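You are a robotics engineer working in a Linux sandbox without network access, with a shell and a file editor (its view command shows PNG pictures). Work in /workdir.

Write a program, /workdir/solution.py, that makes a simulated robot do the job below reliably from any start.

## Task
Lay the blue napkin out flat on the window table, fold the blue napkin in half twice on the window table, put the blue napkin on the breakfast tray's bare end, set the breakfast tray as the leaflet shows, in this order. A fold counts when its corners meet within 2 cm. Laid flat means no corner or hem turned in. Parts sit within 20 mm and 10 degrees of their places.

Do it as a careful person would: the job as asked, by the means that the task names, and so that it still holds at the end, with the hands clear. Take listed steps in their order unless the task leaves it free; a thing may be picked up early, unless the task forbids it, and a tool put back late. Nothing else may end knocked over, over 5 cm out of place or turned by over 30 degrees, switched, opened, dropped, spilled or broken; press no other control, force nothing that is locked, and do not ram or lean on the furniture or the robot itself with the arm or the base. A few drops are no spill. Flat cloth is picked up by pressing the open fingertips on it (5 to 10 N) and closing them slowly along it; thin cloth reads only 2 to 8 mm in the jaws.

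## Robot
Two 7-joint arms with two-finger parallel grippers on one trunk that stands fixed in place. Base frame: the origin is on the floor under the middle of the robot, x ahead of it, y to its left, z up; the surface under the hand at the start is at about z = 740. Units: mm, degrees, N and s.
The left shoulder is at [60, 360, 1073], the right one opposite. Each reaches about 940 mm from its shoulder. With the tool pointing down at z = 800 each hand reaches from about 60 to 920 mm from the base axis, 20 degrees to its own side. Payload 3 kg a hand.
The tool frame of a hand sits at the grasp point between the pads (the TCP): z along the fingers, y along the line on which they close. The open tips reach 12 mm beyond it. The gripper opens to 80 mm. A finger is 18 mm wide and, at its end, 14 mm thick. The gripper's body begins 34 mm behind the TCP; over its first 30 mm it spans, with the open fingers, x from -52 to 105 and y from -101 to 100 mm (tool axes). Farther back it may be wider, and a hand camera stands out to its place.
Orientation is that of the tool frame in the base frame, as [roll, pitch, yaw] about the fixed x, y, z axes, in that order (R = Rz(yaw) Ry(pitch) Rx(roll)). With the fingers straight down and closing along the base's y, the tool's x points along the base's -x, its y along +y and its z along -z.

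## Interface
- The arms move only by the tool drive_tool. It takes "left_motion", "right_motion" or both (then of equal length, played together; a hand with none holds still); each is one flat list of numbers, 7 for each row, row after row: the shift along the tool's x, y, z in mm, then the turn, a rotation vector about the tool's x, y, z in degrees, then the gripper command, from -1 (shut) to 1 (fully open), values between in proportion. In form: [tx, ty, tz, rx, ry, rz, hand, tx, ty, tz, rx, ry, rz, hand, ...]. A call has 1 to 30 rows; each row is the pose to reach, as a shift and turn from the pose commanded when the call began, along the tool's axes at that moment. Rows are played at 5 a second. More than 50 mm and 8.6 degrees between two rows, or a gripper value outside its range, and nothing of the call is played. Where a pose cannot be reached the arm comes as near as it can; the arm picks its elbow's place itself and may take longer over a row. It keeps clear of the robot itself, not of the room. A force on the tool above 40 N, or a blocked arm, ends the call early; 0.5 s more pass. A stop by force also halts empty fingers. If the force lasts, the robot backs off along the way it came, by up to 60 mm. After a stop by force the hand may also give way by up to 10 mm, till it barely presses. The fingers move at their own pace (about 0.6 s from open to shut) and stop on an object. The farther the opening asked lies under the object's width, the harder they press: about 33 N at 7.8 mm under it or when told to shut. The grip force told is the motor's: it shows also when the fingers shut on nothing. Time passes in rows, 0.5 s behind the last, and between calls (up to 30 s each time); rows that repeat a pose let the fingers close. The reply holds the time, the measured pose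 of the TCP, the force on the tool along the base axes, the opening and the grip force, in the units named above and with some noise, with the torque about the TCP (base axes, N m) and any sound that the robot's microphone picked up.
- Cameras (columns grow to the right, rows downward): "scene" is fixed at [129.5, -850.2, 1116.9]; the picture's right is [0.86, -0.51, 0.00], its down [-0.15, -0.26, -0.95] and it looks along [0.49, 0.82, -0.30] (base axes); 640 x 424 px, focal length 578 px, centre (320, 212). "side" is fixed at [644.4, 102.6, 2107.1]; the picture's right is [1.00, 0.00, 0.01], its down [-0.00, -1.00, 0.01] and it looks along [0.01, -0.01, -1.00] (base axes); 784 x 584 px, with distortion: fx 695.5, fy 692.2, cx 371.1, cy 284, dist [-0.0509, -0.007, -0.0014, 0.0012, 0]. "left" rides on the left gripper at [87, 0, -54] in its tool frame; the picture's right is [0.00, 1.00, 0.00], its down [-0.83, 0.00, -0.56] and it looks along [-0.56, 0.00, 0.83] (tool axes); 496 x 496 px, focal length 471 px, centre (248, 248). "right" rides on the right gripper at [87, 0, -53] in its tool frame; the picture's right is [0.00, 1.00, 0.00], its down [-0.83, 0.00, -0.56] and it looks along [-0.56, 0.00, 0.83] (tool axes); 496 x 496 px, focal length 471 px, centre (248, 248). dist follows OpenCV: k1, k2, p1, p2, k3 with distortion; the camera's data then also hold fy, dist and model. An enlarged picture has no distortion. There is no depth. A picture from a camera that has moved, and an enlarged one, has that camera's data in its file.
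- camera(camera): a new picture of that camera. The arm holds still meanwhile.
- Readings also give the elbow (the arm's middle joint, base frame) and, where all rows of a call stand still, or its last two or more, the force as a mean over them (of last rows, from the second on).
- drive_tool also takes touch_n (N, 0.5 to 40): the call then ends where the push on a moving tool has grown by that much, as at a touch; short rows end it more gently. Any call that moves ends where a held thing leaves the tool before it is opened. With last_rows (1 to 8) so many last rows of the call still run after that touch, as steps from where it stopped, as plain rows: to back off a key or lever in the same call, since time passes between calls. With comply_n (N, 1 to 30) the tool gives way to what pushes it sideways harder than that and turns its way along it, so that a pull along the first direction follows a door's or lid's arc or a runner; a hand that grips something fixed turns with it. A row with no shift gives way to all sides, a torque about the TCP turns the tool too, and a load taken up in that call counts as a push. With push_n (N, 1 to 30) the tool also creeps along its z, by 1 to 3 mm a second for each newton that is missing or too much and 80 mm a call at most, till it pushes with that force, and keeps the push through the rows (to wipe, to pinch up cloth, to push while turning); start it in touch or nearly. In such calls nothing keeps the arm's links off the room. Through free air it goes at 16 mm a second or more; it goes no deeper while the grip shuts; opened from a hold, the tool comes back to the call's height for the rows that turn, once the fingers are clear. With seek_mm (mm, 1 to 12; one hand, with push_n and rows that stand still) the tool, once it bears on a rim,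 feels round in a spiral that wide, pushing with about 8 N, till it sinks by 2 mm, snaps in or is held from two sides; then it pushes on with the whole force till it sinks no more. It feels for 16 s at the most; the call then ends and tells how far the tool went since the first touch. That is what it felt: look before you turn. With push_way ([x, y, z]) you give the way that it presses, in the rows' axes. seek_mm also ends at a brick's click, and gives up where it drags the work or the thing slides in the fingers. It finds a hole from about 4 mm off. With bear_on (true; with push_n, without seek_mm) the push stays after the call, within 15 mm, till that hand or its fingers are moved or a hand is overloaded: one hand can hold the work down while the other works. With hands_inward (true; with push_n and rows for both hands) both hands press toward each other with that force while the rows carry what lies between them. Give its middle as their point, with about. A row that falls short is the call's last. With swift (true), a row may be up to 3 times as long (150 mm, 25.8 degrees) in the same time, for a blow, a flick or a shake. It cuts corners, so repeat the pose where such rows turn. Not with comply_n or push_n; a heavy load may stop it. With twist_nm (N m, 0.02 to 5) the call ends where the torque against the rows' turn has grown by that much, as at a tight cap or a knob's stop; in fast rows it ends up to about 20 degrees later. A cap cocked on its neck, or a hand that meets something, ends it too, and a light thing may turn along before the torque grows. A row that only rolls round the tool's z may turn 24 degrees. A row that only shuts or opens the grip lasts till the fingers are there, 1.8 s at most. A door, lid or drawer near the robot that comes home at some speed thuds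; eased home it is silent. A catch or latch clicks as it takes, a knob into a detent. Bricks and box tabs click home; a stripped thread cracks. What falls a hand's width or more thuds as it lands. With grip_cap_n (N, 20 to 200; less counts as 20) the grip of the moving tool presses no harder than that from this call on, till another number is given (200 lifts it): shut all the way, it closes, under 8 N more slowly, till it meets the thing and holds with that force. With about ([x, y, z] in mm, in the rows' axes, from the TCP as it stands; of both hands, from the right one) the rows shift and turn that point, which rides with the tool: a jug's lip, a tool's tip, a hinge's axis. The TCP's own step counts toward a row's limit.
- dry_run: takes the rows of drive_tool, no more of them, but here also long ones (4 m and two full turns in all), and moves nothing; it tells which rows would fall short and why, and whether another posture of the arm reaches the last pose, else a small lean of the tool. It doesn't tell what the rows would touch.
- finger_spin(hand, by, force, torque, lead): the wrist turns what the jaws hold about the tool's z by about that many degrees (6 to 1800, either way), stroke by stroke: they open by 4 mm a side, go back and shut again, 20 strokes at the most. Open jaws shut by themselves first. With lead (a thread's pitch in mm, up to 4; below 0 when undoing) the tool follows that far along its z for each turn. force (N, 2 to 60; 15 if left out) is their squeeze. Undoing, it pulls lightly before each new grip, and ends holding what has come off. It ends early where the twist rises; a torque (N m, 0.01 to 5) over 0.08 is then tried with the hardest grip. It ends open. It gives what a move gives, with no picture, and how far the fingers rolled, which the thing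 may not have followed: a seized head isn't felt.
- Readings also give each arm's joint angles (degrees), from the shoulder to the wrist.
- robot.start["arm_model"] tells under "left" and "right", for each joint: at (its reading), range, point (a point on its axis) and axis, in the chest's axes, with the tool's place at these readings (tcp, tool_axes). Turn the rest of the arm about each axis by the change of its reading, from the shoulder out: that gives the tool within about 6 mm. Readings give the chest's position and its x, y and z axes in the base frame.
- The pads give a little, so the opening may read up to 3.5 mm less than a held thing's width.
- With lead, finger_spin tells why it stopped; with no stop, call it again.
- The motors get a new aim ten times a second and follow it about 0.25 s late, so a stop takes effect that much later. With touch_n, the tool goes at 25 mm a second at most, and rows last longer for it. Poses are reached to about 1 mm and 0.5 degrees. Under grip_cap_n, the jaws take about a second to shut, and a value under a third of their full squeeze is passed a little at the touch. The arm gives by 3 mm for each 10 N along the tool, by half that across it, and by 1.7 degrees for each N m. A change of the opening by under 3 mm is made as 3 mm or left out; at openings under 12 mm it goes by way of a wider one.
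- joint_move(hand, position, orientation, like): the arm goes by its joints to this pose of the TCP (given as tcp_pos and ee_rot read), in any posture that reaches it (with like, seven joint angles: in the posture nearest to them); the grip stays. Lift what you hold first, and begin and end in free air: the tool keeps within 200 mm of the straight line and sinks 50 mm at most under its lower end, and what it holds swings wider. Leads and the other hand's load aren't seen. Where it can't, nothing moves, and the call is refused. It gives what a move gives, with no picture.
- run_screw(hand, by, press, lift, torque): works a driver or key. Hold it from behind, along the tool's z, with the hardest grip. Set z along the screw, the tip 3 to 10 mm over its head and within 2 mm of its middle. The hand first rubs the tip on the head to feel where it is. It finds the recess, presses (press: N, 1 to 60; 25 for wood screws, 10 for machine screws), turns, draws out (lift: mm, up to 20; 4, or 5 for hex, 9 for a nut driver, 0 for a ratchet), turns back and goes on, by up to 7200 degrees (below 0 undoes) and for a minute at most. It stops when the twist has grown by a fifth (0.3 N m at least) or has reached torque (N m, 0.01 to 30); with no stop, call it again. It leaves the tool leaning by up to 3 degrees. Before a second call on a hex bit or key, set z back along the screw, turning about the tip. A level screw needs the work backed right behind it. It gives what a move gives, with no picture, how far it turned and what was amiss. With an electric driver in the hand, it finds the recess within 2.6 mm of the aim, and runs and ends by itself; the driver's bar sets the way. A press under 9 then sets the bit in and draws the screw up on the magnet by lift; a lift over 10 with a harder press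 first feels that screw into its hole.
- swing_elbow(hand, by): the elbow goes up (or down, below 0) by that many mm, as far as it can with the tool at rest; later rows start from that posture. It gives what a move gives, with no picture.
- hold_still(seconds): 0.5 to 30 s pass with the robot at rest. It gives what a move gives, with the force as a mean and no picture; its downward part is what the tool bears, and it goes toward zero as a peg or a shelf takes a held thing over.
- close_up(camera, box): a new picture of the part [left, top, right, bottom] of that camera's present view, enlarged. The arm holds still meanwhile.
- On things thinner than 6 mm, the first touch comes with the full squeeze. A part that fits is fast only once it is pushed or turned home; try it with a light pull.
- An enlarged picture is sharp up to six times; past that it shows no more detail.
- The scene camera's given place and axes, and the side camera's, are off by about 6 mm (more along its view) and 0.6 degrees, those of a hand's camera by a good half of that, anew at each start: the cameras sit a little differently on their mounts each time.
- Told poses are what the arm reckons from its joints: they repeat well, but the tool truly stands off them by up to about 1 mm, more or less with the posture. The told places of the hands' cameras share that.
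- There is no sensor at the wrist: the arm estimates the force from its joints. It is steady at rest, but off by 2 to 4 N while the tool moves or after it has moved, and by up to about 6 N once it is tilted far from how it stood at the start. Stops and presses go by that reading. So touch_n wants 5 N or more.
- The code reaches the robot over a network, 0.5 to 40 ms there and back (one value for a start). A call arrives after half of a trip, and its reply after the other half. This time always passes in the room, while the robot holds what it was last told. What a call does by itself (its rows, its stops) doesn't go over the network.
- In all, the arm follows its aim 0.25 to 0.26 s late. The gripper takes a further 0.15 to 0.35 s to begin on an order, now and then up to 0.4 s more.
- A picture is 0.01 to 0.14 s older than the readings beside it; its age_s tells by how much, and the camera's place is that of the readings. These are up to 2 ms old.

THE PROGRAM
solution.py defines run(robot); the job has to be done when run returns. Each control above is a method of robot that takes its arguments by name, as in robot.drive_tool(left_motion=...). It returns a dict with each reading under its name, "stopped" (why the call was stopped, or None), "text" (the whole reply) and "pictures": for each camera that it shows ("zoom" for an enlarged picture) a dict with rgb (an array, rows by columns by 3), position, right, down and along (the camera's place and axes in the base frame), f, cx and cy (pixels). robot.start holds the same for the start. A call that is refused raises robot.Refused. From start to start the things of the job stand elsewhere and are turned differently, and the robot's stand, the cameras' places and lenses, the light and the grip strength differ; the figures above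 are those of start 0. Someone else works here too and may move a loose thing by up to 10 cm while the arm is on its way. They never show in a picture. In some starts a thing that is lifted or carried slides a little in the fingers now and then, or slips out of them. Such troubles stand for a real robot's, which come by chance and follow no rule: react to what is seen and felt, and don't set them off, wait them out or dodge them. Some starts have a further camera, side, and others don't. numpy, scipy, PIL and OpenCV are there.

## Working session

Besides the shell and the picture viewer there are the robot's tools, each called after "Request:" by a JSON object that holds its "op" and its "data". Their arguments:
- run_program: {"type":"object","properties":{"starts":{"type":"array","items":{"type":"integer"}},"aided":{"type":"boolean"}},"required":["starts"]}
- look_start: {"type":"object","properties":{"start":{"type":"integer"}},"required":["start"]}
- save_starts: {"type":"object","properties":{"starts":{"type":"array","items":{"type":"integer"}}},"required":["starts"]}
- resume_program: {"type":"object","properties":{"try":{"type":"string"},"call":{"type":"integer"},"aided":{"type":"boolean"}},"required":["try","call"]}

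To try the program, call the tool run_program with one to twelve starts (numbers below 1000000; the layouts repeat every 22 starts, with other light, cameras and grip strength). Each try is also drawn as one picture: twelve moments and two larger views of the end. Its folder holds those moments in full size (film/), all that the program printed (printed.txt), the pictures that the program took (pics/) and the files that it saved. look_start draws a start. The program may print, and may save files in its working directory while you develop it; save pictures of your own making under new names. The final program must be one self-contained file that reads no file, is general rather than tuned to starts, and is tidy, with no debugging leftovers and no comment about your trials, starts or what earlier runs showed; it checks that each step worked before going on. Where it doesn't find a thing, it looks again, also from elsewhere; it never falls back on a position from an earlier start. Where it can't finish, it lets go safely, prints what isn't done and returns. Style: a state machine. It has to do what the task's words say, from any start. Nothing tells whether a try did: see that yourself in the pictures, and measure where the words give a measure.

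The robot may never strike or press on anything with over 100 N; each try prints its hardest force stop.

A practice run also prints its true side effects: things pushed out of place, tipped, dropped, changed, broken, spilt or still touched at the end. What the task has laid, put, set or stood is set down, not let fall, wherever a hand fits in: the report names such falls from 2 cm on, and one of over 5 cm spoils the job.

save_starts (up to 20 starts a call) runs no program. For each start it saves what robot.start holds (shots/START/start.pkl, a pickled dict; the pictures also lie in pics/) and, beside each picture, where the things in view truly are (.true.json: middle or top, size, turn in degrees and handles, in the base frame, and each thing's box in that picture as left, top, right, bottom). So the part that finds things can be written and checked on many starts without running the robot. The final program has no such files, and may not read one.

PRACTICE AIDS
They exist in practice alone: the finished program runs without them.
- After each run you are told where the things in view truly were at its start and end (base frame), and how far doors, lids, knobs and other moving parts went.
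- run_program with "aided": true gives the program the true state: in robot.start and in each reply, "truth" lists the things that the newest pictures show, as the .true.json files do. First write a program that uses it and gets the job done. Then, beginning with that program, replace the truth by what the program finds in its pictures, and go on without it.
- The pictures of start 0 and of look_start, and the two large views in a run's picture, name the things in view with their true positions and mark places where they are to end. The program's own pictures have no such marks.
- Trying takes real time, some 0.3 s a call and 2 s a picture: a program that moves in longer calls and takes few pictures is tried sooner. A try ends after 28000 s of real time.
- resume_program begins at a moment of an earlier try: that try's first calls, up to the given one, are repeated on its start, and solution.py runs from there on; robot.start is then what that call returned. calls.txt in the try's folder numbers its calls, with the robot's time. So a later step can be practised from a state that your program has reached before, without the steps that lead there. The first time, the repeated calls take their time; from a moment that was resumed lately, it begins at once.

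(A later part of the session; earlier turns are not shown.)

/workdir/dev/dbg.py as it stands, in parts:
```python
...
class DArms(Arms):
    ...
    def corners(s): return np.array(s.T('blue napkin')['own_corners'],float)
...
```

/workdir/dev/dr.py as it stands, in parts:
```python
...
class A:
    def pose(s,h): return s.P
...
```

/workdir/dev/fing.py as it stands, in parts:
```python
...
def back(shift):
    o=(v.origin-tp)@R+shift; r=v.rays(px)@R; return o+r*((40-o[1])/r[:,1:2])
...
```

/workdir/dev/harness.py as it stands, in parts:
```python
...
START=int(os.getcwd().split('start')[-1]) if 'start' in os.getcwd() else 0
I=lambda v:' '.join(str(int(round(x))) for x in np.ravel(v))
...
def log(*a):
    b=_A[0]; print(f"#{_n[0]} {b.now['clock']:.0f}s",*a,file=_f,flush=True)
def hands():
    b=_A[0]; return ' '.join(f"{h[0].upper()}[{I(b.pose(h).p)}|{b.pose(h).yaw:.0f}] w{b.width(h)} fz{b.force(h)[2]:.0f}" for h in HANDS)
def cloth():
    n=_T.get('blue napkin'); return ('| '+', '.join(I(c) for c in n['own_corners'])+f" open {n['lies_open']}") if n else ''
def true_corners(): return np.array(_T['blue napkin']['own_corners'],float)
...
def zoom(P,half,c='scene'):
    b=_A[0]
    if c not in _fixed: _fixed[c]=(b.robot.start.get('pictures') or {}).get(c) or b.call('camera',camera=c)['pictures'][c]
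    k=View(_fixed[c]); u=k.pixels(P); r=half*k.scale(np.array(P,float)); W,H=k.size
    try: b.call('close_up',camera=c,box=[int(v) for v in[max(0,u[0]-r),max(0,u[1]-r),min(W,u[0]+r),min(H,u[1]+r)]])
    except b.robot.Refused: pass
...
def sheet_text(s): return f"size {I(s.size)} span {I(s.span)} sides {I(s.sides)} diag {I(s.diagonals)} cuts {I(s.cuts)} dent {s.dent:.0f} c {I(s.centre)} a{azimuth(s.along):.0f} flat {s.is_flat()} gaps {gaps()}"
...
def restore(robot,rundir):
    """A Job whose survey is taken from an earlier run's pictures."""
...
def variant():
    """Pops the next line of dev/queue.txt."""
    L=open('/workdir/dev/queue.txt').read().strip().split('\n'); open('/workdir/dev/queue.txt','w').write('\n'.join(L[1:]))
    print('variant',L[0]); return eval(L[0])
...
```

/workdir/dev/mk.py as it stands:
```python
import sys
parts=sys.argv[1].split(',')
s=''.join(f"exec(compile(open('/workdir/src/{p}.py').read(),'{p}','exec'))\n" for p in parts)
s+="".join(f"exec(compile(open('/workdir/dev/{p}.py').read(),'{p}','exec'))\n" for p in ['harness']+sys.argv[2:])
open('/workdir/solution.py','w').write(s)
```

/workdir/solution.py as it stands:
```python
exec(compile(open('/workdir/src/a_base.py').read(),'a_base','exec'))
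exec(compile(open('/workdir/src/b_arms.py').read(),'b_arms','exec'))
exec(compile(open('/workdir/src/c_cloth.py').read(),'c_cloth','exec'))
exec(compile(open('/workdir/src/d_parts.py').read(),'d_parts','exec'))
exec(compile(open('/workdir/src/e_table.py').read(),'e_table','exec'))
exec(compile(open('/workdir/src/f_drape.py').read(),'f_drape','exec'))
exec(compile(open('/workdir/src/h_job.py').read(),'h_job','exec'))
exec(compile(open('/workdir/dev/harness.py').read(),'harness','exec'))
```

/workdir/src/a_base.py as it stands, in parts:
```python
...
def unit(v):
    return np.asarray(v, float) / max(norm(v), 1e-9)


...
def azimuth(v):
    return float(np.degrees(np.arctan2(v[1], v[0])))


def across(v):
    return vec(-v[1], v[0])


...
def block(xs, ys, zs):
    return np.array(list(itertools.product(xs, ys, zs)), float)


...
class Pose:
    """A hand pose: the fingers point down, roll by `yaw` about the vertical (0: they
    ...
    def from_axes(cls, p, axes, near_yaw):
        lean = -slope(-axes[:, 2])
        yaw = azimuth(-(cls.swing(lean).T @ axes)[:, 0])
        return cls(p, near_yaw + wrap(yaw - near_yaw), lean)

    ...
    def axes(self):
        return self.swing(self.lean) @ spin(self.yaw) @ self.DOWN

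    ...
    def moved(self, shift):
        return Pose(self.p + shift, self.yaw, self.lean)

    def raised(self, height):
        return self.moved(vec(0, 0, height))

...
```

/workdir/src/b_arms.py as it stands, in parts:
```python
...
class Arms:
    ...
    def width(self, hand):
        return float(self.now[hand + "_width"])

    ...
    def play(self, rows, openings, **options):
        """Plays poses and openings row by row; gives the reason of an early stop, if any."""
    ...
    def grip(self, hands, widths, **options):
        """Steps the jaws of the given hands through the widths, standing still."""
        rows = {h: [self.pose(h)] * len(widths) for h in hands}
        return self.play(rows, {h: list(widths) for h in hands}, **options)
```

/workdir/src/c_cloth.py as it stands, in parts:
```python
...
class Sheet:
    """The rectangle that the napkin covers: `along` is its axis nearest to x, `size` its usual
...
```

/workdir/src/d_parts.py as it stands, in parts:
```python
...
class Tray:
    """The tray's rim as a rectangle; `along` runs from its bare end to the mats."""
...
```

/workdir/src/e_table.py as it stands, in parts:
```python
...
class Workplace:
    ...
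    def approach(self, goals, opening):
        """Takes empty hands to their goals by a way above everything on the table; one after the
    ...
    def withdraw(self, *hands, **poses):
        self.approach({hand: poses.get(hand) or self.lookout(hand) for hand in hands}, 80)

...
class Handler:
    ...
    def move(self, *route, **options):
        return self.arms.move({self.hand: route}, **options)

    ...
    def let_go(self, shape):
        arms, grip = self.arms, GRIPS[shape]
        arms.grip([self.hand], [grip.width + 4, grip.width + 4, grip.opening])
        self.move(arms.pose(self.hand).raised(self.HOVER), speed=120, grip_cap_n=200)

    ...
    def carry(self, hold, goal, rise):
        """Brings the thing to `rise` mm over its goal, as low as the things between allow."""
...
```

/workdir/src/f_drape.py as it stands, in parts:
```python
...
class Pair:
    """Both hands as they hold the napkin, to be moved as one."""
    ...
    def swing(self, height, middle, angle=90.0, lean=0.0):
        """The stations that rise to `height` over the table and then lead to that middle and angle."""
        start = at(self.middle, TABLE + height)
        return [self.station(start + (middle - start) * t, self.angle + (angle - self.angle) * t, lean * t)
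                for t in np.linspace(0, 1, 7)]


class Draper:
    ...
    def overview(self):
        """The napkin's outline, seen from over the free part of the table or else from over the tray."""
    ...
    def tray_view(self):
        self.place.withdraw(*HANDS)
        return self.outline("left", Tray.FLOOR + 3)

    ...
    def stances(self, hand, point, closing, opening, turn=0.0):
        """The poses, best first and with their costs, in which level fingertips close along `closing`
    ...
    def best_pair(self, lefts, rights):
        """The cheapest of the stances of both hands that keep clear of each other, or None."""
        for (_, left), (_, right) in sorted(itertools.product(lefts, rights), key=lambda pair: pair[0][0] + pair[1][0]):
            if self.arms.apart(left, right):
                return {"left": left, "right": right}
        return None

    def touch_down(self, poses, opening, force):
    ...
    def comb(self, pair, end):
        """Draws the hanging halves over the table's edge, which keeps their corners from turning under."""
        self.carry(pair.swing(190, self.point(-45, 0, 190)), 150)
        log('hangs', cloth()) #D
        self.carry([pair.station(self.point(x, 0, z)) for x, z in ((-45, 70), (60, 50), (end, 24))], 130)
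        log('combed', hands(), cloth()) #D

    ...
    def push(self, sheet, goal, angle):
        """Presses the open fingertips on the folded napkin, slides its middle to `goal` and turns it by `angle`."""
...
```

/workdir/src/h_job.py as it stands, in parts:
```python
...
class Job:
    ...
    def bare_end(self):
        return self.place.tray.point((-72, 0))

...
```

```bash
cd /workdir; cat >> dev/harness.py <<'E'
def look(d,tag,tray=False):
    o=d.tray_view() if tray else d.overview(); s=Sheet(o); log(tag,sheet_text(s),cloth()); return s
def sides():
    c=true_corners(); o=np.argsort(c[:,0]); near,far=o[:2],o[2:]
    return near[np.argsort(-c[near,1])], far[np.argsort(-c[far,1])]
E
cat > dev/e5.py <<'E'
def run(robot):
    j=restore(robot,f'024_start{START}'); d=j.draper; a=j.arms
    look(d,'LOOK 0'); near,far=sides()
    for opening,bias,force,steps,rows in variant():
        c=true_corners(); ax=unit((c[far].mean(0)-c[near].mean(0))[:2])
        pts={h:(c[near[i]]+c[far[i]])[:2]/2-across(ax)*SIDE[h]*11+ax*bias for i,h in enumerate(HANDS)}
        poses=d.best_pair(*(d.stances(h,pts[h],ax,opening) for h in HANDS))
        d.touch_down(poses,opening,force); c0=true_corners()
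        def gave():
            e=true_corners(); return ' '.join(f"{h[0]}:{e[near[i],0]-c0[near[i],0]:.0f}/{c0[far[i],0]-e[far[i],0]:.0f}" for i,h in enumerate(HANDS))
        tq=lambda:' '.join(f"{a.force(h)[2]:.1f}N,{a.now[h+'_torque'][1]:.2f}" for h in HANDS)
        out=[f"o{opening} b{bias} f{force} len {I((c0[far]-c0[near])[:,0])} off {I([a.pose(h).p[0]-(c0[near[i],0]+c0[far[i],0])/2 for i,h in enumerate(HANDS)])} lean {I([poses[h].lean[1] for h in HANDS])} {tq()}"]
        ws=np.linspace(opening,0,steps*rows+1)[1:]
        for k in range(steps):
            a.grip(HANDS,ws[k*rows:(k+1)*rows],push_n=force); out.append(f"w{a.width('left'):.0f},{a.width('right'):.0f} {gave()}")
        out.append(tq())
        a.grip(HANDS,np.linspace(0,opening,7)[1:],push_n=force); out.append('back '+gave())
        a.move({h:[a.pose(h).raised(30)] for h in HANDS})
        log('X',' | '.join(out))
E
python dev/mk.py a_base,b_arms,c_cloth,d_parts,e_table,f_drape,h_job e5
echo "[(56,0,8,4,2),(56,0,8,1,4),(56,0,8,1,12),(56,-5,8,4,2),(56,5,8,4,2),(56,0,14,4,2),(44,0,8,4,2),(70,0,8,4,2),(32,0,8,3,2)]" > dev/queue.txt
```

```text
(no output)
```

Request:
{"op": "resume_program", "data": {"try": "024_start20", "call": 72, "aided": true}}

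```text
start 20: the program ran to its end; ended at 284 s after 75 calls; force stops 0; side effects: none; picture: runs/025_start20/film.png
truly, at the start (base frame, mm): blue napkin middle [765.0, -26.0, 758.0], its own corners [[758.0, 8.0, 741.0], [855.0, 34.0, 743.0], [709.0, -93.0, 741.0], [655.0, -81.0, 754.0]], 21% lying open; window table top [925.0, -50.0, 740.0], turned -90.0 degrees; breakfast tray's bare end top [673.0, 275.0, 747.0], turned -90.0 degrees; coffee bowl middle [765.0, -325.0, 782.0], turned -90.0 degrees; egg cup middle [790.0, -515.0, 761.0], turned -173.0 degrees; butter pot middle [575.0, -247.0, 760.0], turned -71.0 degrees; boiled egg middle [715.0, -420.0, 780.0], turned -90.0 degrees; butter pot lid middle [632.0, -405.0, 767.0], turned -90.0 degrees; breakfast tray middle [745.0, 275.0, 750.0], turned -90.0 degrees; crockery board middle [710.0, -360.0, 751.0], turned -90.0 degrees; breakfast leaflet middle [1077.0, -12.0, 873.0], turned -87.0 degrees
truly, at the end (base frame, mm): blue napkin middle [698.0, -46.0, 743.0], its own corners [[560.0, -209.0, 741.0], [558.0, 120.0, 741.0], [838.0, 120.0, 741.0], [835.0, -211.0, 745.0]], 86% lying open; window table top [925.0, -50.0, 740.0], turned -90.0 degrees; breakfast tray's bare end top [673.0, 275.0, 747.0], turned -90.0 degrees; coffee bowl middle [765.0, -325.0, 782.0], turned -90.0 degrees; egg cup middle [790.0, -515.0, 761.0], turned -173.0 degrees; butter pot middle [575.0, -247.0, 760.0], turned -71.0 degrees; boiled egg middle [715.0, -420.0, 780.0], turned -90.0 degrees; butter pot lid middle [632.0, -405.0, 767.0], turned -90.0 degrees; crockery board middle [710.0, -360.0, 751.0], turned -90.0 degrees; breakfast tray middle [745.0, 275.0, 750.0], turned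 -90.0 degrees; brown carton back bottom flap middle [784.0, -195.0, 521.0], turned to 0.0 degrees (shut 90.0, open 0.0); brown carton right bottom flap middle [788.0, -225.0, 514.0], turned to -0.0 degrees (shut 90.0, open 0.0); brown carton left bottom flap middle [788.0, -15.0, 518.0], turned to 0.0 degrees (shut 90.0, open 0.0); brown carton front bottom flap middle [784.0, -45.0, 512.0], turned to 0.0 degrees (shut 90.0, open 0.0); breakfast leaflet middle [1077.0, -12.0, 873.0], turned -87.0 degrees
truly, parts that move: brown carton left bottom flap turns from 90 (shut) to 0 (open) degrees: 0 at the start, 0 to 0 on the way, 0 at the end; brown carton front bottom flap turns from 90 (shut) to 0 (open) degrees: 0 at the start, 0 to 0 on the way, 0 at the end; brown carton back bottom flap turns from 90 (shut) to 0 (open) degrees: 0 at the start, 0 to 0 on the way, 0 at the end; brown carton right bottom flap turns from 90 (shut) to 0 (open) degrees: -0 at the start, -0 to -0 on the way, -0 at the end
variant [(56,0,8,4,2),(56,0,8,1,4),(56,0,8,1,12),(56,-5,8,4,2),(56,5,8,4,2),(56,0,14,4,2),(44,0,8,4,2),(70,0,8,4,2),(32,0,8,3,2)]
```

```bash
cd /workdir; cut -c1-330 runs/025_start20/log.txt
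```

```text
#1 129s LOOK 0 size 331 326 span 338 334 sides 322 326 317 327 diag 455 458 cuts 4 4 5 3 dent 6 c 698 -40 a0 flat True gaps 321 326 331 335 464 465 | 536 -203 742, 532 123 741, 867 122 741, 867 -199 745 open 0.99
#10 148s X o56 b0 f8 len 334 329 off 1 1 lean 0 -12 7.5N,0.14 9.5N,0.12 | w42,41 l:8/6 r:7/6 | w27,27 l:15/13 r:15/14 | w12,12 l:22/20 r:22/21 | w2,2 l:27/26 r:35/26 | 9.7N,-0.08 8.0N,0.05 | back l:2/11 r:12/26
#16 163s X o56 b0 f8 len 321 294 off 0 2 lean 0 -12 8.1N,-0.12 7.9N,0.23 | w2,2 l:26/22 r:20/6 | 8.0N,0.00 7.6N,0.07 | back l:7/1 r:8/7
#22 179s X o56 b0 f8 len 314 280 off 1 0 lean 0 -12 8.0N,-0.19 8.7N,0.09 | w2,6 l:22/21 r:14/4 | 7.6N,-0.21 9.7N,-0.15 | back l:10/-2 r:-1/5
#31 194s X o56 b-5 f8 len 306 276 off -5 -4 lean 0 -4 7.9N,-0.22 8.6N,0.00 | w42,41 l:-3/4 r:2/-1 | w27,27 l:2/11 r:10/-2 | w12,12 l:9/18 r:17/0 | w2,2 l:16/22 r:23/5 | 7.6N,-0.17 7.3N,-0.16 | back l:2/-1 r:2/6
#40 212s X o56 b5 f8 len 305 268 off 6 5 lean 0 -12 7.3N,0.05 8.2N,0.18 | w40,41 l:-2/5 r:1/-1 | w28,28 l:2/12 r:7/-2 | w14,14 l:10/21 r:14/-2 | w2,2 l:13/23 r:21/5 | 8.1N,0.08 7.4N,0.08 | back l:-5/-4 r:-2/-3
#49 226s X o56 b0 f14 len 315 274 off 1 1 lean 0 -12 14.4N,0.20 14.1N,0.07 | w42,41 l:1/4 r:5/-2 | w28,27 l:12/12 r:12/-3 | w15,12 l:14/19 r:19/3 | w9,2 l:16/30 r:24/5 | 14.4N,-0.08 15.0N,0.24 | back l:10/23 r:9/3
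#58 240s X o44 b0 f8 len 285 268 off 1 -1 lean 0 -12 7.6N,0.06 8.6N,-0.02 | w32,33 l:-1/0 r:-2/-1 | w21,21 l:2/-1 r:4/-3 | w11,11 l:7/-2 r:10/-2 | w2,2 l:12/2 r:10/3 | 7.5N,0.08 7.6N,-0.01 | back l:4/2 r:-6/3
#67 266s X o70 b0 f8 len 298 281 off -4 -4 lean 0 -8 7.6N,-0.13 8.7N,0.13 | w53,51 l:9/6 r:4/5 | w33,34 l:18/14 r:13/12 | w16,18 l:27/23 r:22/22 | w2,2 l:29/28 r:29/29 | 7.4N,-0.23 7.4N,0.07 | back l:-5/-2 r:15/1
#72 274s   STOP stopped in row 2 (right hand): the held thing left the tool; the commanded pose is now the measured one L[701 101 754|-90] w9.7 fz1 R[703 -195 756|90] w11.0 fz0
#75 284s X o32 b0 f8 len 305 267 off 0 1 lean 0 -12 9.0N,-0.11 8.2N,0.06 | w20,20 l:4/0 r:-4/0 | w10,11 l:9/5 r:-7/3 | w2,7 l:12/16 r:-7/3 | 8.6N,-0.14 9.7N,0.03 | back l:10/15 r:-8/0
```

```bash
cd /workdir; cat > dev/e5.py <<'E'
def run(robot):
    j=restore(robot,f'024_start{START}'); d=j.draper; a=j.arms
    look(d,'LOOK 0'); near,far=sides()
    for opening,bias,force,stops,rows,pics in variant():
        c=true_corners(); ax=unit((c[far].mean(0)-c[near].mean(0))[:2])
        pts={h:(c[near[i]]+c[far[i]])[:2]/2-across(ax)*SIDE[h]*11+ax*bias for i,h in enumerate(HANDS)}
        poses=d.best_pair(*(d.stances(h,pts[h],ax,opening) for h in HANDS))
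        d.touch_down(poses,opening,force); c0=true_corners()
        def gave():
            e=true_corners(); return ' '.join(f"{h[0]}:{e[near[i],0]-c0[near[i],0]:.0f}/{c0[far[i],0]-e[far[i],0]:.0f}" for i,h in enumerate(HANDS))
        def snap():
            if pics:
                for h in HANDS: a.look(h,a.pose(h).carry(block((-30,30),(-45,45),(-25,15))))
        tq=lambda:' '.join(f"{a.force(h)[2]:.1f}N,{a.now[h+'_torque'][1]:.2f}" for h in HANDS)
        out=[f"o{opening} b{bias} f{force} len {I((c0[far]-c0[near])[:,0])} off {I([a.pose(h).p[0]-(c0[near[i],0]+c0[far[i],0])/2 for i,h in enumerate(HANDS)])} lean {I([poses[h].lean[1] for h in HANDS])} {tq()}"]
        w=opening
        for k in stops:
            a.grip(HANDS,np.linspace(w,k,rows+1)[1:],push_n=force); w=k; out.append(f"w{a.width('left'):.0f},{a.width('right'):.0f} {gave()}"); snap()
        a.move({h:[a.pose(h).raised(25)] for h in HANDS},speed=120,ease=0); out.append('up '+gave()); snap()
        d.comb(Pair(a,slack=4),245); d.let_go(*HANDS,opening=30); e=true_corners()
        out.append(f'near-far {(e[near]-e[far]).astype(int).tolist()}')
        log('X',' | '.join(out))
E
echo "[(56,0,8,(40,26,12,0),2,1)]" > dev/queue.txt
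```

```text
(no output)
```

Request:
{"op": "resume_program", "data": {"try": "024_start20", "call": 72, "aided": true}}

```text
start 20: the program ran to its end; ended at 156 s after 33 calls; force stops 0; side effects: none; picture: runs/026_start20/film.png
truly, at the start (base frame, mm): blue napkin middle [765.0, -26.0, 758.0], its own corners [[758.0, 8.0, 741.0], [855.0, 34.0, 743.0], [709.0, -93.0, 741.0], [655.0, -81.0, 754.0]], 21% lying open; window table top [925.0, -50.0, 740.0], turned -90.0 degrees; breakfast tray's bare end top [673.0, 275.0, 747.0], turned -90.0 degrees; coffee bowl middle [765.0, -325.0, 782.0], turned -90.0 degrees; egg cup middle [790.0, -515.0, 761.0], turned -173.0 degrees; butter pot middle [575.0, -247.0, 760.0], turned -71.0 degrees; boiled egg middle [715.0, -420.0, 780.0], turned -90.0 degrees; butter pot lid middle [632.0, -405.0, 767.0], turned -90.0 degrees; breakfast tray middle [745.0, 275.0, 750.0], turned -90.0 degrees; crockery board middle [710.0, -360.0, 751.0], turned -90.0 degrees; breakfast leaflet middle [1077.0, -12.0, 873.0], turned -87.0 degrees
truly, at the end (base frame, mm): blue napkin middle [700.0, -33.0, 742.0], its own corners [[629.0, -201.0, 742.0], [624.0, 129.0, 741.0], [629.0, 139.0, 741.0], [625.0, -196.0, 741.0]], 50% lying open; window table top [925.0, -50.0, 740.0], turned -90.0 degrees; breakfast tray's bare end top [673.0, 275.0, 747.0], turned -90.0 degrees; coffee bowl middle [766.0, -325.0, 782.0], turned -91.0 degrees; egg cup middle [790.0, -515.0, 761.0], turned -173.0 degrees; butter pot middle [575.0, -247.0, 760.0], turned -71.0 degrees; boiled egg middle [715.0, -420.0, 780.0], turned -90.0 degrees; butter pot lid middle [632.0, -405.0, 767.0], turned -90.0 degrees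; breakfast tray middle [745.0, 275.0, 750.0], turned -90.0 degrees; crockery board middle [710.0, -360.0, 751.0], turned -90.0 degrees; brown carton back bottom flap middle [784.0, -195.0, 521.0], turned to 0.0 degrees (shut 90.0, open 0.0); brown carton right bottom flap middle [788.0, -225.0, 514.0], turned to -0.0 degrees (shut 90.0, open 0.0); breakfast leaflet middle [1077.0, -12.0, 873.0], turned -87.0 degrees; brown carton left bottom flap middle [788.0, -15.0, 518.0], turned to 0.0 degrees (shut 90.0, open 0.0); brown carton front bottom flap middle [784.0, -45.0, 512.0], turned to 0.0 degrees (shut 90.0, open 0.0); apricot jam jar middle [1137.0, -347.0, 782.0], turned -113.0 degrees
truly, parts that move: brown carton back bottom flap turns from 90 (shut) to 0 (open) degrees: 0 at the start, 0 to 0 on the way, 0 at the end; brown carton right bottom flap turns from 90 (shut) to 0 (open) degrees: -0 at the start, -0 to -0 on the way, -0 at the end; brown carton left bottom flap turns from 90 (shut) to 0 (open) degrees: 0 at the start, 0 to 0 on the way, 0 at the end; brown carton front bottom flap turns from 90 (shut) to 0 (open) degrees: 0 at the start, 0 to 0 on the way, 0 at the end
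variant [(56,0,8,(40,26,12,0),2,1)]
```

```bash
cd /workdir; grep " X " runs/026_start20/log.txt | cut -c1-330; cat dev/mont.py; cat dev/pk.py; ls runs/026_start20/
```

```text
#33 156s X o56 b0 f8 len 334 331 off 1 0 lean 0 -12 8.3N,-0.03 7.7N,0.12 | w40,39 l:10/7 r:9/9 | w26,24 l:16/13 r:17/17 | w8,11 l:24/22 r:23/23 | w6,5 l:23/24 r:27/28 | up l:31/27 r:32/31 | near-far [[-5, -10, 0], [4, -5, 1]]
import cv2, numpy as np
def mont(ims, cols, out, scale=1.0, labels=None):
    ims=[cv2.resize(i,None,fx=scale,fy=scale,interpolation=cv2.INTER_AREA) if scale!=1 else i.copy() for i in ims]
    h=max(i.shape[0] for i in ims); w=max(i.shape[1] for i in ims)
    rows=(len(ims)+cols-1)//cols
    M=np.zeros((rows*h,cols*w,3),np.uint8)
    for k,i in enumerate(ims):
        if i.ndim==2: i=cv2.cvtColor(i,cv2.COLOR_GRAY2BGR)
        i=np.ascontiguousarray(i)
        if labels: cv2.putText(i,str(labels[k]),(4,16),0,0.55,(0,255,0),2)
        M[k//cols*h:k//cols*h+i.shape[0],k%cols*w:k%cols*w+i.shape[1]]=i
    cv2.imwrite(out,M)
import sys,glob,pickle,cv2,os
sys.path.insert(0,'/workdir/dev')
from mont import mont
def load(f): return pickle.load(open(f,'rb'))
if __name__=='__main__':
    cols=int(sys.argv[1]); sc=float(sys.argv[2]); fs=[]
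    for a in sys.argv[3:]:
        r,p=a.split('/'); fs+=sorted(glob.glob(f'/workdir/runs/{r}/{p}'+('' if '.' in p else '*.pkl')))
    ims=[load(f)['pic']['rgb'][...,::-1] if f.endswith('pkl') else cv2.imread(f) for f in fs]
    H=int(496*sc); ims=[cv2.resize(i,(int(i.shape[1]*H/i.shape[0]),H),interpolation=cv2.INTER_AREA) for i in ims]
    ims=[i[:,max(0,(i.shape[1]-int(H*1.15))//2):][:,:int(H*1.15)] for i in ims] if len(set(i.shape[1] for i in ims))>1 else ims
    mont(ims,cols,'/workdir/view/a.png',1,[f.split('/')[-2].split('start')[1]+':'+os.path.basename(f)[:-4] for f in fs]); print(len(fs))
calls.txt
film
film.png
log.txt
o001.png
p001_left.pkl
p006_left.pkl
p007_zoom.pkl
p008_right.pkl
p009_zoom.pkl
p011_left.pkl
p012_zoom.pkl
p013_right.pkl
p014_zoom.pkl
p016_left.pkl
p017_zoom.pkl
p018_right.pkl
p019_zoom.pkl
p021_left.pkl
p022_zoom.pkl
p023_right.pkl
p024_zoom.pkl
p026_left.pkl
p027_zoom.pkl
p028_right.pkl
p029_zoom.pkl
pics
printed.txt
solution.py
```

```bash
cd /workdir; python dev/pk.py 5 0.6 026_start20/p007 026_start20/p012 026_start20/p017 026_start20/p022 026_start20/p027 026_start20/p009 026_start20/p014 026_start20/p019 026_start20/p024 026_start20/p029
```

```text
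10
```

View /workdir/view/a.png

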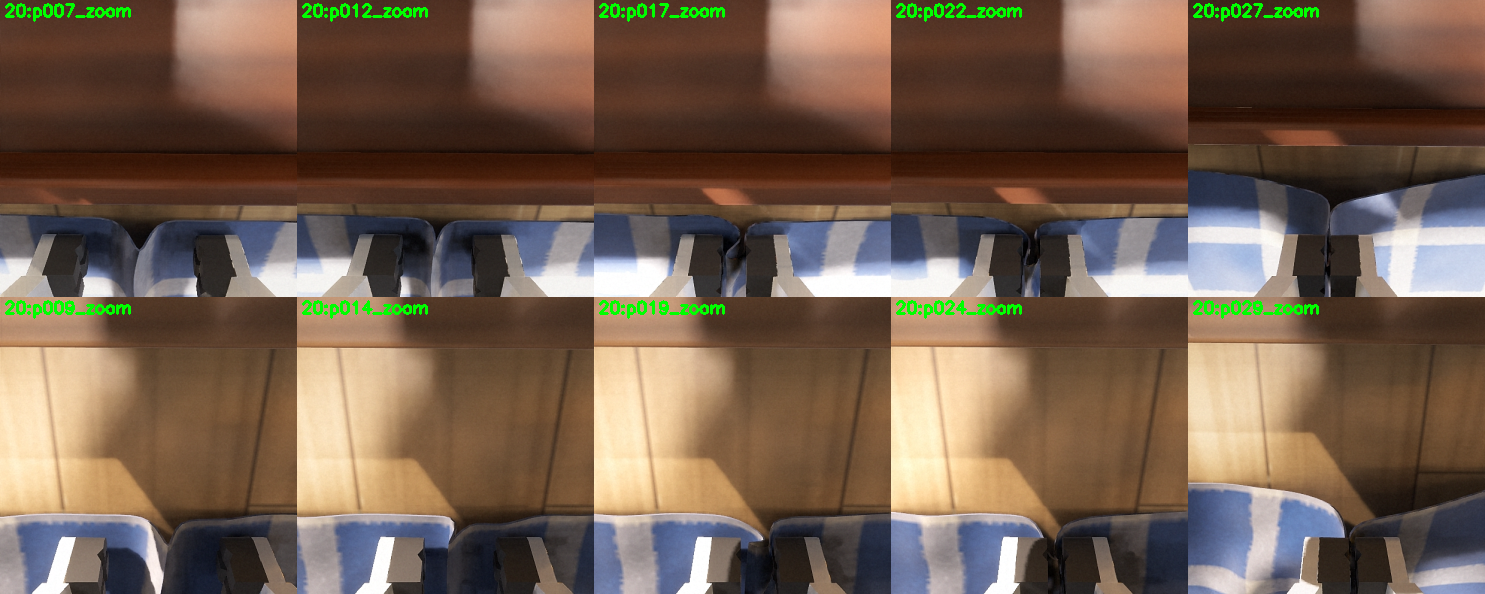

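```bash
cd /workdir; cat > dev/e6.py <<'E'
def tilted(hand,p,tilt,spread=0.0):
    base=Pose(p,-90*SIDE[hand],(0,-SIDE[hand]*spread))
    return Pose.from_axes(p,Pose.swing((tilt,0))@base.axes,base.yaw)
def run(robot):
    j=restore(robot,f'024_start{START}'); d=j.draper; a=j.arms; w=j.place
    over,off,hang,rel,pics=variant()
    s=look(d,'LOOK 2'); log('edge',w.edge)
    d.push(s,vec(w.edge-over+s.size[0]/2,s.centre[1]),-azimuth(s.along))
    y=s.centre[1]+off; P=lambda x,z,t:tilted('left',vec(w.edge+x,y,TABLE+z),t)
    snap=lambda: pics and zoom(a.pose('left').p+vec(40,0,-30),150)
    w.withdraw('right'); w.approach({'left':P(-70,110,40)},80)
    a.move({'left':[P(-60,4,75),P(-16,4,75)]},speed=120); log('at',hands(),a.now['left_joint angles'],cloth()); snap()
    a.grip(['left'],[64,48,32,16,0,0]); log('clamped',hands(),cloth()); snap()
    d.carry([{'left':p} for p in (P(-10,30,70),P(40,130,(hang+70)/2),P(90,195,hang))],120); log('hangs',hands(),cloth()); snap()
    g=j.bare_end(); T=lambda x,z,t:tilted('left',vec(g[0]+x,g[1],Tray.FLOOR+z),t)
    d.carry([{'left':T(85,185,hang)}],150,dwell=2); snap()
    d.carry([{'left':p} for p in (T(75,140,hang),T(0,85,rel),T(-66,24,rel))],100); log('laid',hands(),cloth()); snap()
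    a.grip(['left'],[14,26]); here=a.pose('left'); a.move({'left':[here.moved(-45*here.axes[:,2]),here.moved(vec(-40,0,90))]},speed=100)
    look(d,'TRAY',True)
E
python dev/mk.py a_base,b_arms,c_cloth,d_parts,e_table,f_drape,h_job e6
echo "(32,0,35,35,1)" > dev/queue.txt
```

```text
(no output)
```

Request:
{"op": "resume_program", "data": {"try": "024_start20", "call": 102, "aided": true}}

```text
start 20: the program ran to its end; ended at 247 s after 24 calls; force stops 0; side effects: none; picture: runs/027_start20/film.png
truly, at the start (base frame, mm): blue napkin middle [765.0, -26.0, 758.0], its own corners [[758.0, 8.0, 741.0], [855.0, 34.0, 743.0], [709.0, -93.0, 741.0], [655.0, -81.0, 754.0]], 21% lying open; window table top [925.0, -50.0, 740.0], turned -90.0 degrees; breakfast tray's bare end top [673.0, 275.0, 747.0], turned -90.0 degrees; coffee bowl middle [765.0, -325.0, 782.0], turned -90.0 degrees; egg cup middle [790.0, -515.0, 761.0], turned -173.0 degrees; butter pot middle [575.0, -247.0, 760.0], turned -71.0 degrees; boiled egg middle [715.0, -420.0, 780.0], turned -90.0 degrees; butter pot lid middle [632.0, -405.0, 767.0], turned -90.0 degrees; breakfast tray middle [745.0, 275.0, 750.0], turned -90.0 degrees; crockery board middle [710.0, -360.0, 751.0], turned -90.0 degrees; breakfast leaflet middle [1077.0, -12.0, 873.0], turned -87.0 degrees
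truly, at the end (base frame, mm): blue napkin middle [655.0, 274.0, 751.0], its own corners [[579.0, 198.0, 748.0], [586.0, 198.0, 752.0], [581.0, 192.0, 750.0], [573.0, 200.0, 752.0]], 25% lying open; window table top [925.0, -50.0, 740.0], turned -90.0 degrees; breakfast tray's bare end top [671.0, 275.0, 747.0], turned -90.0 degrees; coffee bowl middle [765.0, -325.0, 782.0], turned -90.0 degrees; egg cup middle [790.0, -515.0, 761.0], turned -173.0 degrees; butter pot middle [575.0, -247.0, 760.0], turned -71.0 degrees; boiled egg middle [715.0, -420.0, 780.0], turned -90.0 degrees; butter pot lid middle [632.0, -405.0, 767.0], turned -90.0 degrees; breakfast tray middle [743.0, 275.0, 750.0], turned -90.0 degrees; crockery board middle [710.0, -360.0, 751.0], turned -90.0 degrees
truly, parts that move: brown carton back bottom flap turns from 90 (shut) to 0 (open) degrees: 0 at the start, 0 to 0 on the way, 0 at the end; brown carton right bottom flap turns from 90 (shut) to 0 (open) degrees: -0 at the start, -0 to -0 on the way, -0 at the end; brown carton left bottom flap turns from 90 (shut) to 0 (open) degrees: 0 at the start, 0 to 0 on the way, 0 at the end; brown carton front bottom flap turns from 90 (shut) to 0 (open) degrees: 0 at the start, 0 to 0 on the way, 0 at the end
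variant (32,0,35,35,1)
```

```bash
cd /workdir; cut -c1-300 runs/027_start20/log.txt; python dev/pk.py 4 0.7 "027_start20/p*zoom.pkl" "027_start20/p*left.pkl"
```

```text
#1 205s LOOK 2 size 161 165 span 167 170 sides 167 155 162 158 diag 225 230 cuts 3 0 3 2 dent 5 c 672 -35 a-3 flat False gaps 5 8 8 9 9 11 | 599 -112 741, 597 -109 745, 594 -117 744, 589 -110 745 open 0.26
#1 205s edge 519.0
#6 217s pushed L[490 264 1100|-0] w79.9 fz-1 R[570 -35 754|90] w79.9 fz8 | 503 -114 731, 499 -111 738, 497 -120 735, 492 -112 731 open 0.25
#10 227s at L[503 -35 744|-90] w79.9 fz1 R[470 -368 1121|-0] w79.9 fz0 [47.8, 46.4, 6.9, 119.9, -123.4, 71.0, 75.2] | 503 -114 728, 498 -112 734, 498 -120 731, 492 -111 727 open 0.25
#13 230s clamped L[504 -35 746|-90] w4.0 fz4 R[470 -368 1121|-0] w79.9 fz0 | 502 -109 725, 497 -111 740, 494 -119 735, 492 -105 724 open 0.25
#15 233s hangs L[609 -36 932|-90] w4.0 fz-1 R[470 -368 1121|-0] w79.9 fz-0 | 576 -65 885, 586 -105 925, 566 -87 905, 569 -73 903 open 0.08
#19 240s laid L[602 275 772|-90] w4.0 fz1 R[469 -367 1121|-0] w79.9 fz0 | 582 204 748, 589 201 764, 584 193 763, 576 208 750 open 0.24
#24 247s TRAY size 161 164 span 171 169 sides 163 158 166 153 diag 224 228 cuts 2 0 4 2 dent 7 c 657 275 a1 flat False gaps 7 7 8 8 11 13 | 579 198 748, 586 198 752, 581 192 750, 573 200 752 open 0.25
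7
```

View /workdir/view/a.png

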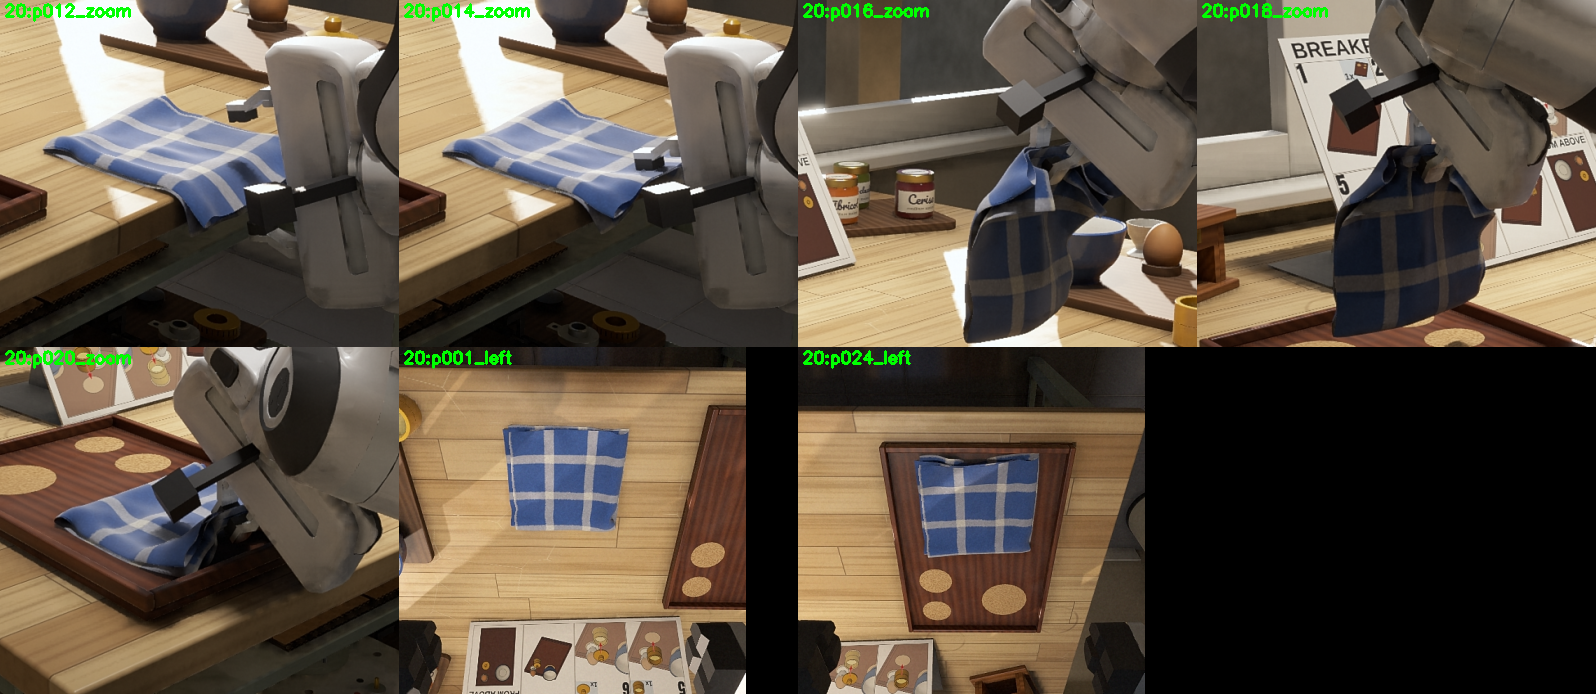

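```bash
cd /workdir; cat > dev/e7.py <<'E'
def tilted(hand,p,tilt,spread=0.0):
    base=Pose(p,-90*SIDE[hand],(0,-SIDE[hand]*spread))
    return Pose.from_axes(p,Pose.swing((tilt,0))@base.axes,base.yaw)
def pull(d,s,over):
    a,w=d.arms,d.place; near={'left':s.corners[3],'right':s.corners[0]}; ways={}; ch={}
    for h in HANDS:
        p=near[h]+s.along*(over+25)-across(s.along)*SIDE[h]*(14 if s.size[1]<200 else 50)
        ch[h]=d.stances(h,p,s.along,0)
        ways[h]=at(vec(w.edge-over,s.centre[1]+SIDE[h]*s.size[1]/2)-near[h],0)
    poses=d.best_pair(*ch.values()); d.touch_down(poses,0,8)
    n=2+int(max(map(norm,ways.values()))/10)
    a.play({h:[a.pose(h).moved(ways[h]*(i+1)/n) for i in range(n)] for h in HANDS},dict.fromkeys(HANDS,[0]*n),push_n=8)
    log('pulled',hands(),cloth())
    a.move({h:[a.pose(h).raised(50)] for h in HANDS})
def fold(d,s,over,pics,drag,back):
    a,w=d.arms,d.place; half=s.size[1]/2-14; spread=min(16.0,max(0.0,270-2*half)/4)
    def S(x,z,t,y=None,hf=half): return {h:tilted(h,vec(w.edge+x,(w.lane if y is None else y)+SIDE[h]*hf,TABLE+z),t,spread) for h in HANDS}
    y=s.centre[1]; snap=lambda: pics and zoom((a.pose('left').p+a.pose('right').p)/2+vec(40,0,-50),230)
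    R=lambda *st:{h:[q[h] for q in st] for h in HANDS}
    a.move(R(S(-60,70,40,y),S(-60,4,75,y),S(-17,4,75,y)),speed=150,opening=dict.fromkeys(HANDS,80)); log('at',hands(),cloth())
    a.grip(HANDS,[64,48,32,16,0,0]); log('clamped',hands(),cloth()); snap()
    d.carry([S(-10,40,70,y,half-1),S(30,190,35,y,half-2),S(40,345,0,hf=half-2)],200,ease=2); log('hangs',hands(),cloth()); snap()
    d.carry([S(x,z,0,hf=half-2) for x,z in ((-55,335),(-55,170),(110,110),drag)],170); log('dragged',hands(),cloth()); snap()
    d.carry([S(x,z,t,hf=half-2) for x,z,t in back],110); log('back',hands(),cloth()); snap()
    here={h:a.pose(h) for h in HANDS}; c=vec(np.cos(np.radians(back[-1][2])),0,np.sin(np.radians(back[-1][2])))
    a.play({h:[here[h].moved(c*o/2) for o in (0,7,14,20)] for h in HANDS},dict.fromkeys(HANDS,[14,20,20,20]))
    a.move({h:[a.pose(h).moved(vec(-45,0,10)),a.pose(h).moved(vec(-60,0,80))] for h in HANDS},speed=120); log('free',cloth())
def run(robot):
    j=restore(robot,f'024_start{START}'); d=j.draper; a=j.arms; w=j.place; w.edge=525.
    v=variant(); s=look(d,'LOOK 0')
    pull(d,s,v[0]); fold(d,s,*v); look(d,'LOOK 1')
E
python dev/mk.py a_base,b_arms,c_cloth,d_parts,e_table,f_drape,h_job e7
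echo "(35,1,(275,100),((185,140,15),(100,90,35),(38,22,50)))" > dev/queue.txt
```

```text
(no output)
```

Request:
{"op": "resume_program", "data": {"try": "024_start20", "call": 72, "aided": true}}

```text
start 20: the program ran to its end; ended at 165 s after 20 calls; force stops 0; side effects: none; picture: runs/028_start20/film.png
truly, at the start (base frame, mm): blue napkin middle [765.0, -26.0, 758.0], its own corners [[758.0, 8.0, 741.0], [855.0, 34.0, 743.0], [709.0, -93.0, 741.0], [655.0, -81.0, 754.0]], 21% lying open; window table top [925.0, -50.0, 740.0], turned -90.0 degrees; breakfast tray's bare end top [673.0, 275.0, 747.0], turned -90.0 degrees; coffee bowl middle [765.0, -325.0, 782.0], turned -90.0 degrees; egg cup middle [790.0, -515.0, 761.0], turned -173.0 degrees; butter pot middle [575.0, -247.0, 760.0], turned -71.0 degrees; boiled egg middle [715.0, -420.0, 780.0], turned -90.0 degrees; butter pot lid middle [632.0, -405.0, 767.0], turned -90.0 degrees; breakfast tray middle [745.0, 275.0, 750.0], turned -90.0 degrees; crockery board middle [710.0, -360.0, 751.0], turned -90.0 degrees; breakfast leaflet middle [1077.0, -12.0, 873.0], turned -87.0 degrees
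truly, at the end (base frame, mm): blue napkin middle [618.0, -40.0, 742.0], its own corners [[544.0, -192.0, 750.0], [552.0, 127.0, 741.0], [520.0, 118.0, 741.0], [538.0, -211.0, 741.0]], 53% lying open; window table top [925.0, -50.0, 740.0], turned -90.0 degrees; breakfast tray's bare end top [673.0, 275.0, 747.0], turned -90.0 degrees; coffee bowl middle [765.0, -325.0, 782.0], turned -90.0 degrees; egg cup middle [790.0, -515.0, 761.0], turned -173.0 degrees; butter pot middle [575.0, -247.0, 760.0], turned -71.0 degrees; boiled egg middle [715.0, -420.0, 780.0], turned -90.0 degrees; butter pot lid middle [632.0, -405.0, 767.0], turned -90.0 degrees; crockery board middle [710.0, -360.0, 751.0], turned -90.0 degrees
truly, parts that move: brown carton back bottom flap turns from 90 (shut) to 0 (open) degrees: 0 at the start, 0 to 0 on the way, 0 at the end; brown carton right bottom flap turns from 90 (shut) to 0 (open) degrees: -0 at the start, -0 to -0 on the way, -0 at the end; brown carton left bottom flap turns from 90 (shut) to 0 (open) degrees: 0 at the start, 0 to 0 on the way, 0 at the end; brown carton front bottom flap turns from 90 (shut) to 0 (open) degrees: 0 at the start, 0 to 0 on the way, 0 at the end
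variant (35,1,(275,100),((185,140,15),(100,90,35),(38,22,50)))
```

```bash
cd /workdir; cut -c1-300 runs/028_start20/log.txt; python dev/pk.py 3 0.9 "028_start20/p*zoom.pkl" "028_start20/p*left.pkl"
```

```text
#1 129s LOOK 0 size 331 325 span 338 333 sides 322 326 317 326 diag 455 458 cuts 5 3 4 3 dent 5 c 698 -40 a0 flat True gaps 321 326 331 335 464 465 | 536 -203 742, 532 123 741, 867 122 741, 867 -199 745 open 0.99
#5 137s pulled L[552 72 753|-90] w0.0 fz7 R[551 -152 754|90] w0.0 fz8 | 503 -203 722, 511 123 715, 827 124 741, 826 -200 745 open 0.95
#7 142s at L[508 108 744|-90] w79.6 fz2 R[508 -188 744|90] w79.9 fz3 | 504 -203 720, 510 123 714, 826 124 741, 825 -201 745 open 0.94
#8 145s clamped L[508 108 744|-90] w9.0 fz2 R[509 -188 746|90] w2.0 fz7 | 504 -190 746, 508 122 740, 826 124 741, 825 -201 745 open 0.95
#11 148s hangs L[564 113 1085|-90] w9.4 fz-2 R[566 -182 1083|90] w2.0 fz-0 | 566 -184 1088, 560 127 1084, 530 128 764, 574 -193 768 open 0.13
#13 153s dragged L[800 111 839|-90] w9.5 fz-0 R[799 -185 839|90] w2.0 fz0 | 799 -187 844, 795 125 839, 523 118 741, 539 -211 741 open 0.82
#15 158s back L[563 110 764|-90] w9.2 fz2 R[564 -182 762|90] w2.0 fz3 | 560 -184 765, 561 125 759, 521 118 741, 539 -211 741 open 0.52
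#18 161s free | 544 -192 750, 552 127 741, 520 118 741, 538 -211 741 open 0.53
#20 165s LOOK 1 size 177 336 span 184 342 sides 326 160 335 177 diag 373 369 cuts 5 6 3 6 dent 11 c 615 -38 a1 flat False gaps 22 33 311 319 329 338 | 544 -192 750, 552 127 741, 520 118 741, 538 -211 741 open 0.53
6
```

View /workdir/view/a.png

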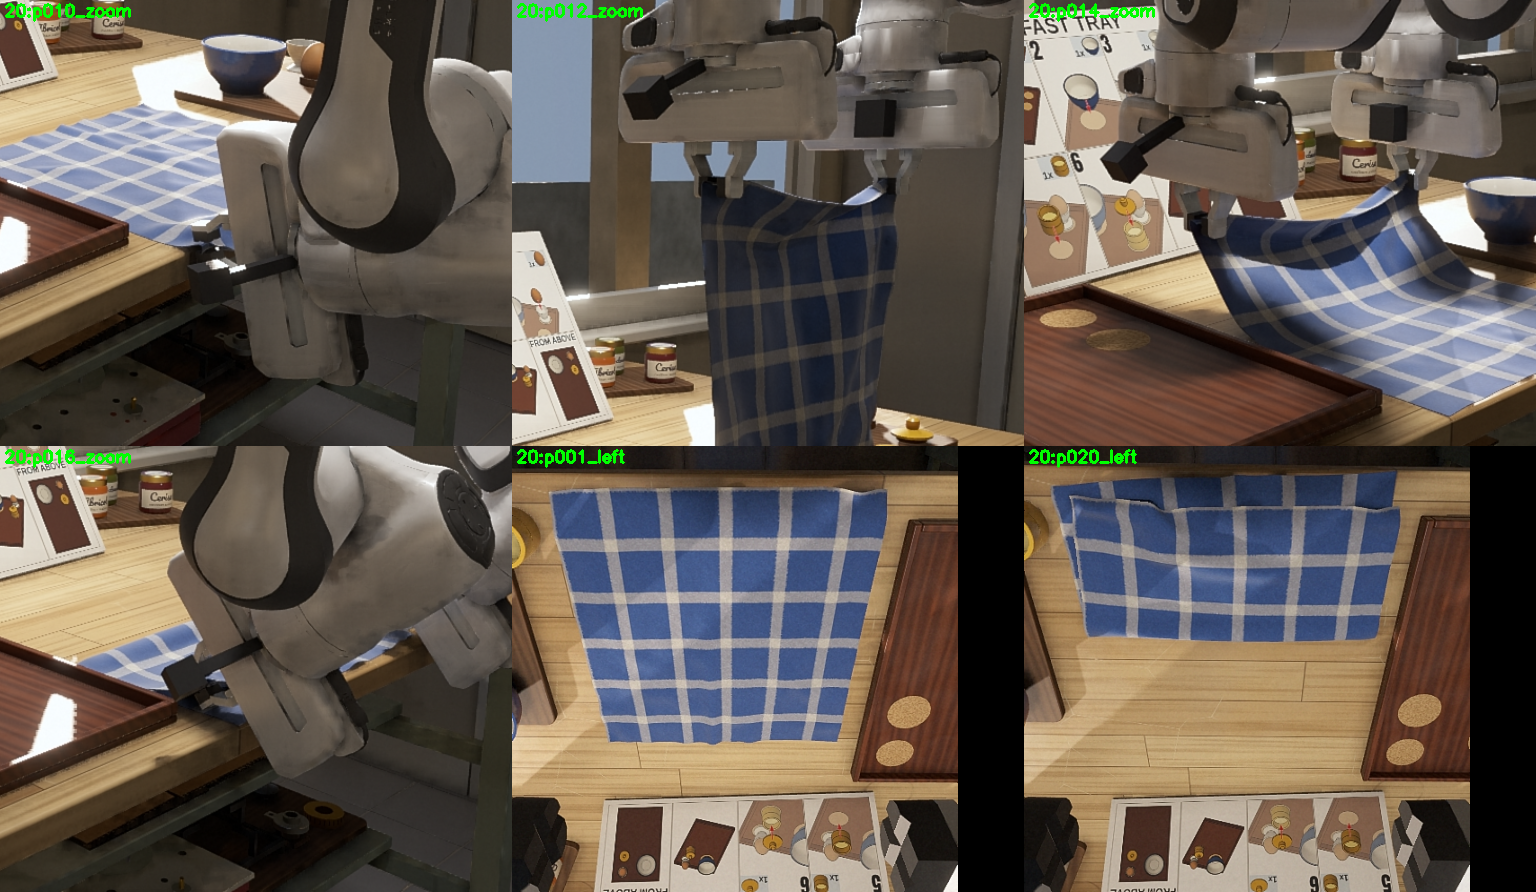

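```bash
cd /workdir; python - <<'E'
s=open('dev/e7.py').read()
old=s[s.index("    a.move(R(S(-60,70,40,y)"):s.index("    d.carry([S(-10,40,70")]
new='''    a.move(R(S(-60,70,40,y),S(-55,-12,TILT,y),S(-15,-12,TILT,y)),speed=150,opening=dict.fromkeys(HANDS,44)); log('at',hands(),cloth())
    a.move(R(S(-18,-2,TILT,y),S(-25,10,TILT,y),S(-30,23,TILT,y),S(-15,23,TILT,y)),speed=50,ease=0); log('scooped',hands(),cloth())
    ws=[36,27,18,9,0,0]
    a.play(R(*[S(-15,1+o/2,TILT,y) for o in [44]+ws[:-1]]),dict.fromkeys(HANDS,ws)); log('clamped',hands(),cloth())
    if pics:
        for h in HANDS: a.look(h)
'''
s=s.replace(old,new).replace("def pull","TILT=85\ndef pull")
s=s.replace("log('hangs',hands(),cloth()); snap()","log('hangs',hands(),cloth())").replace("log('dragged',hands(),cloth()); snap()","log('dragged',hands(),cloth())")
s=s.replace("    d.carry([S(x,z,t,hf=half-2) for x,z,t in back],110); log('back',hands(),cloth()); snap()",
"""    d.carry([S(x,z,t,hf=half-2) for x,z,t in back[:2]],110); log('over',hands(),cloth())
    for h in HANDS: a.look(h)
    c=true_corners(); low=c[c[:,2]<760]; low=low[np.argsort(-low[:,1])]; x,z,t=back[-1]
    end={h:tilted(h,vec(low[i,0]+x,low[:,1].mean()+SIDE[h]*(half-1),TABLE+z),t,spread) for i,h in enumerate(HANDS)}
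    d.carry([end],90); log('back',hands(),cloth())""")
open('dev/e7.py','w').write(s)
E
echo "(30,1,(290,100),((195,140,0),(105,85,-10),(18,22,50)))" > dev/queue.txt
```

```text
(no output)
```

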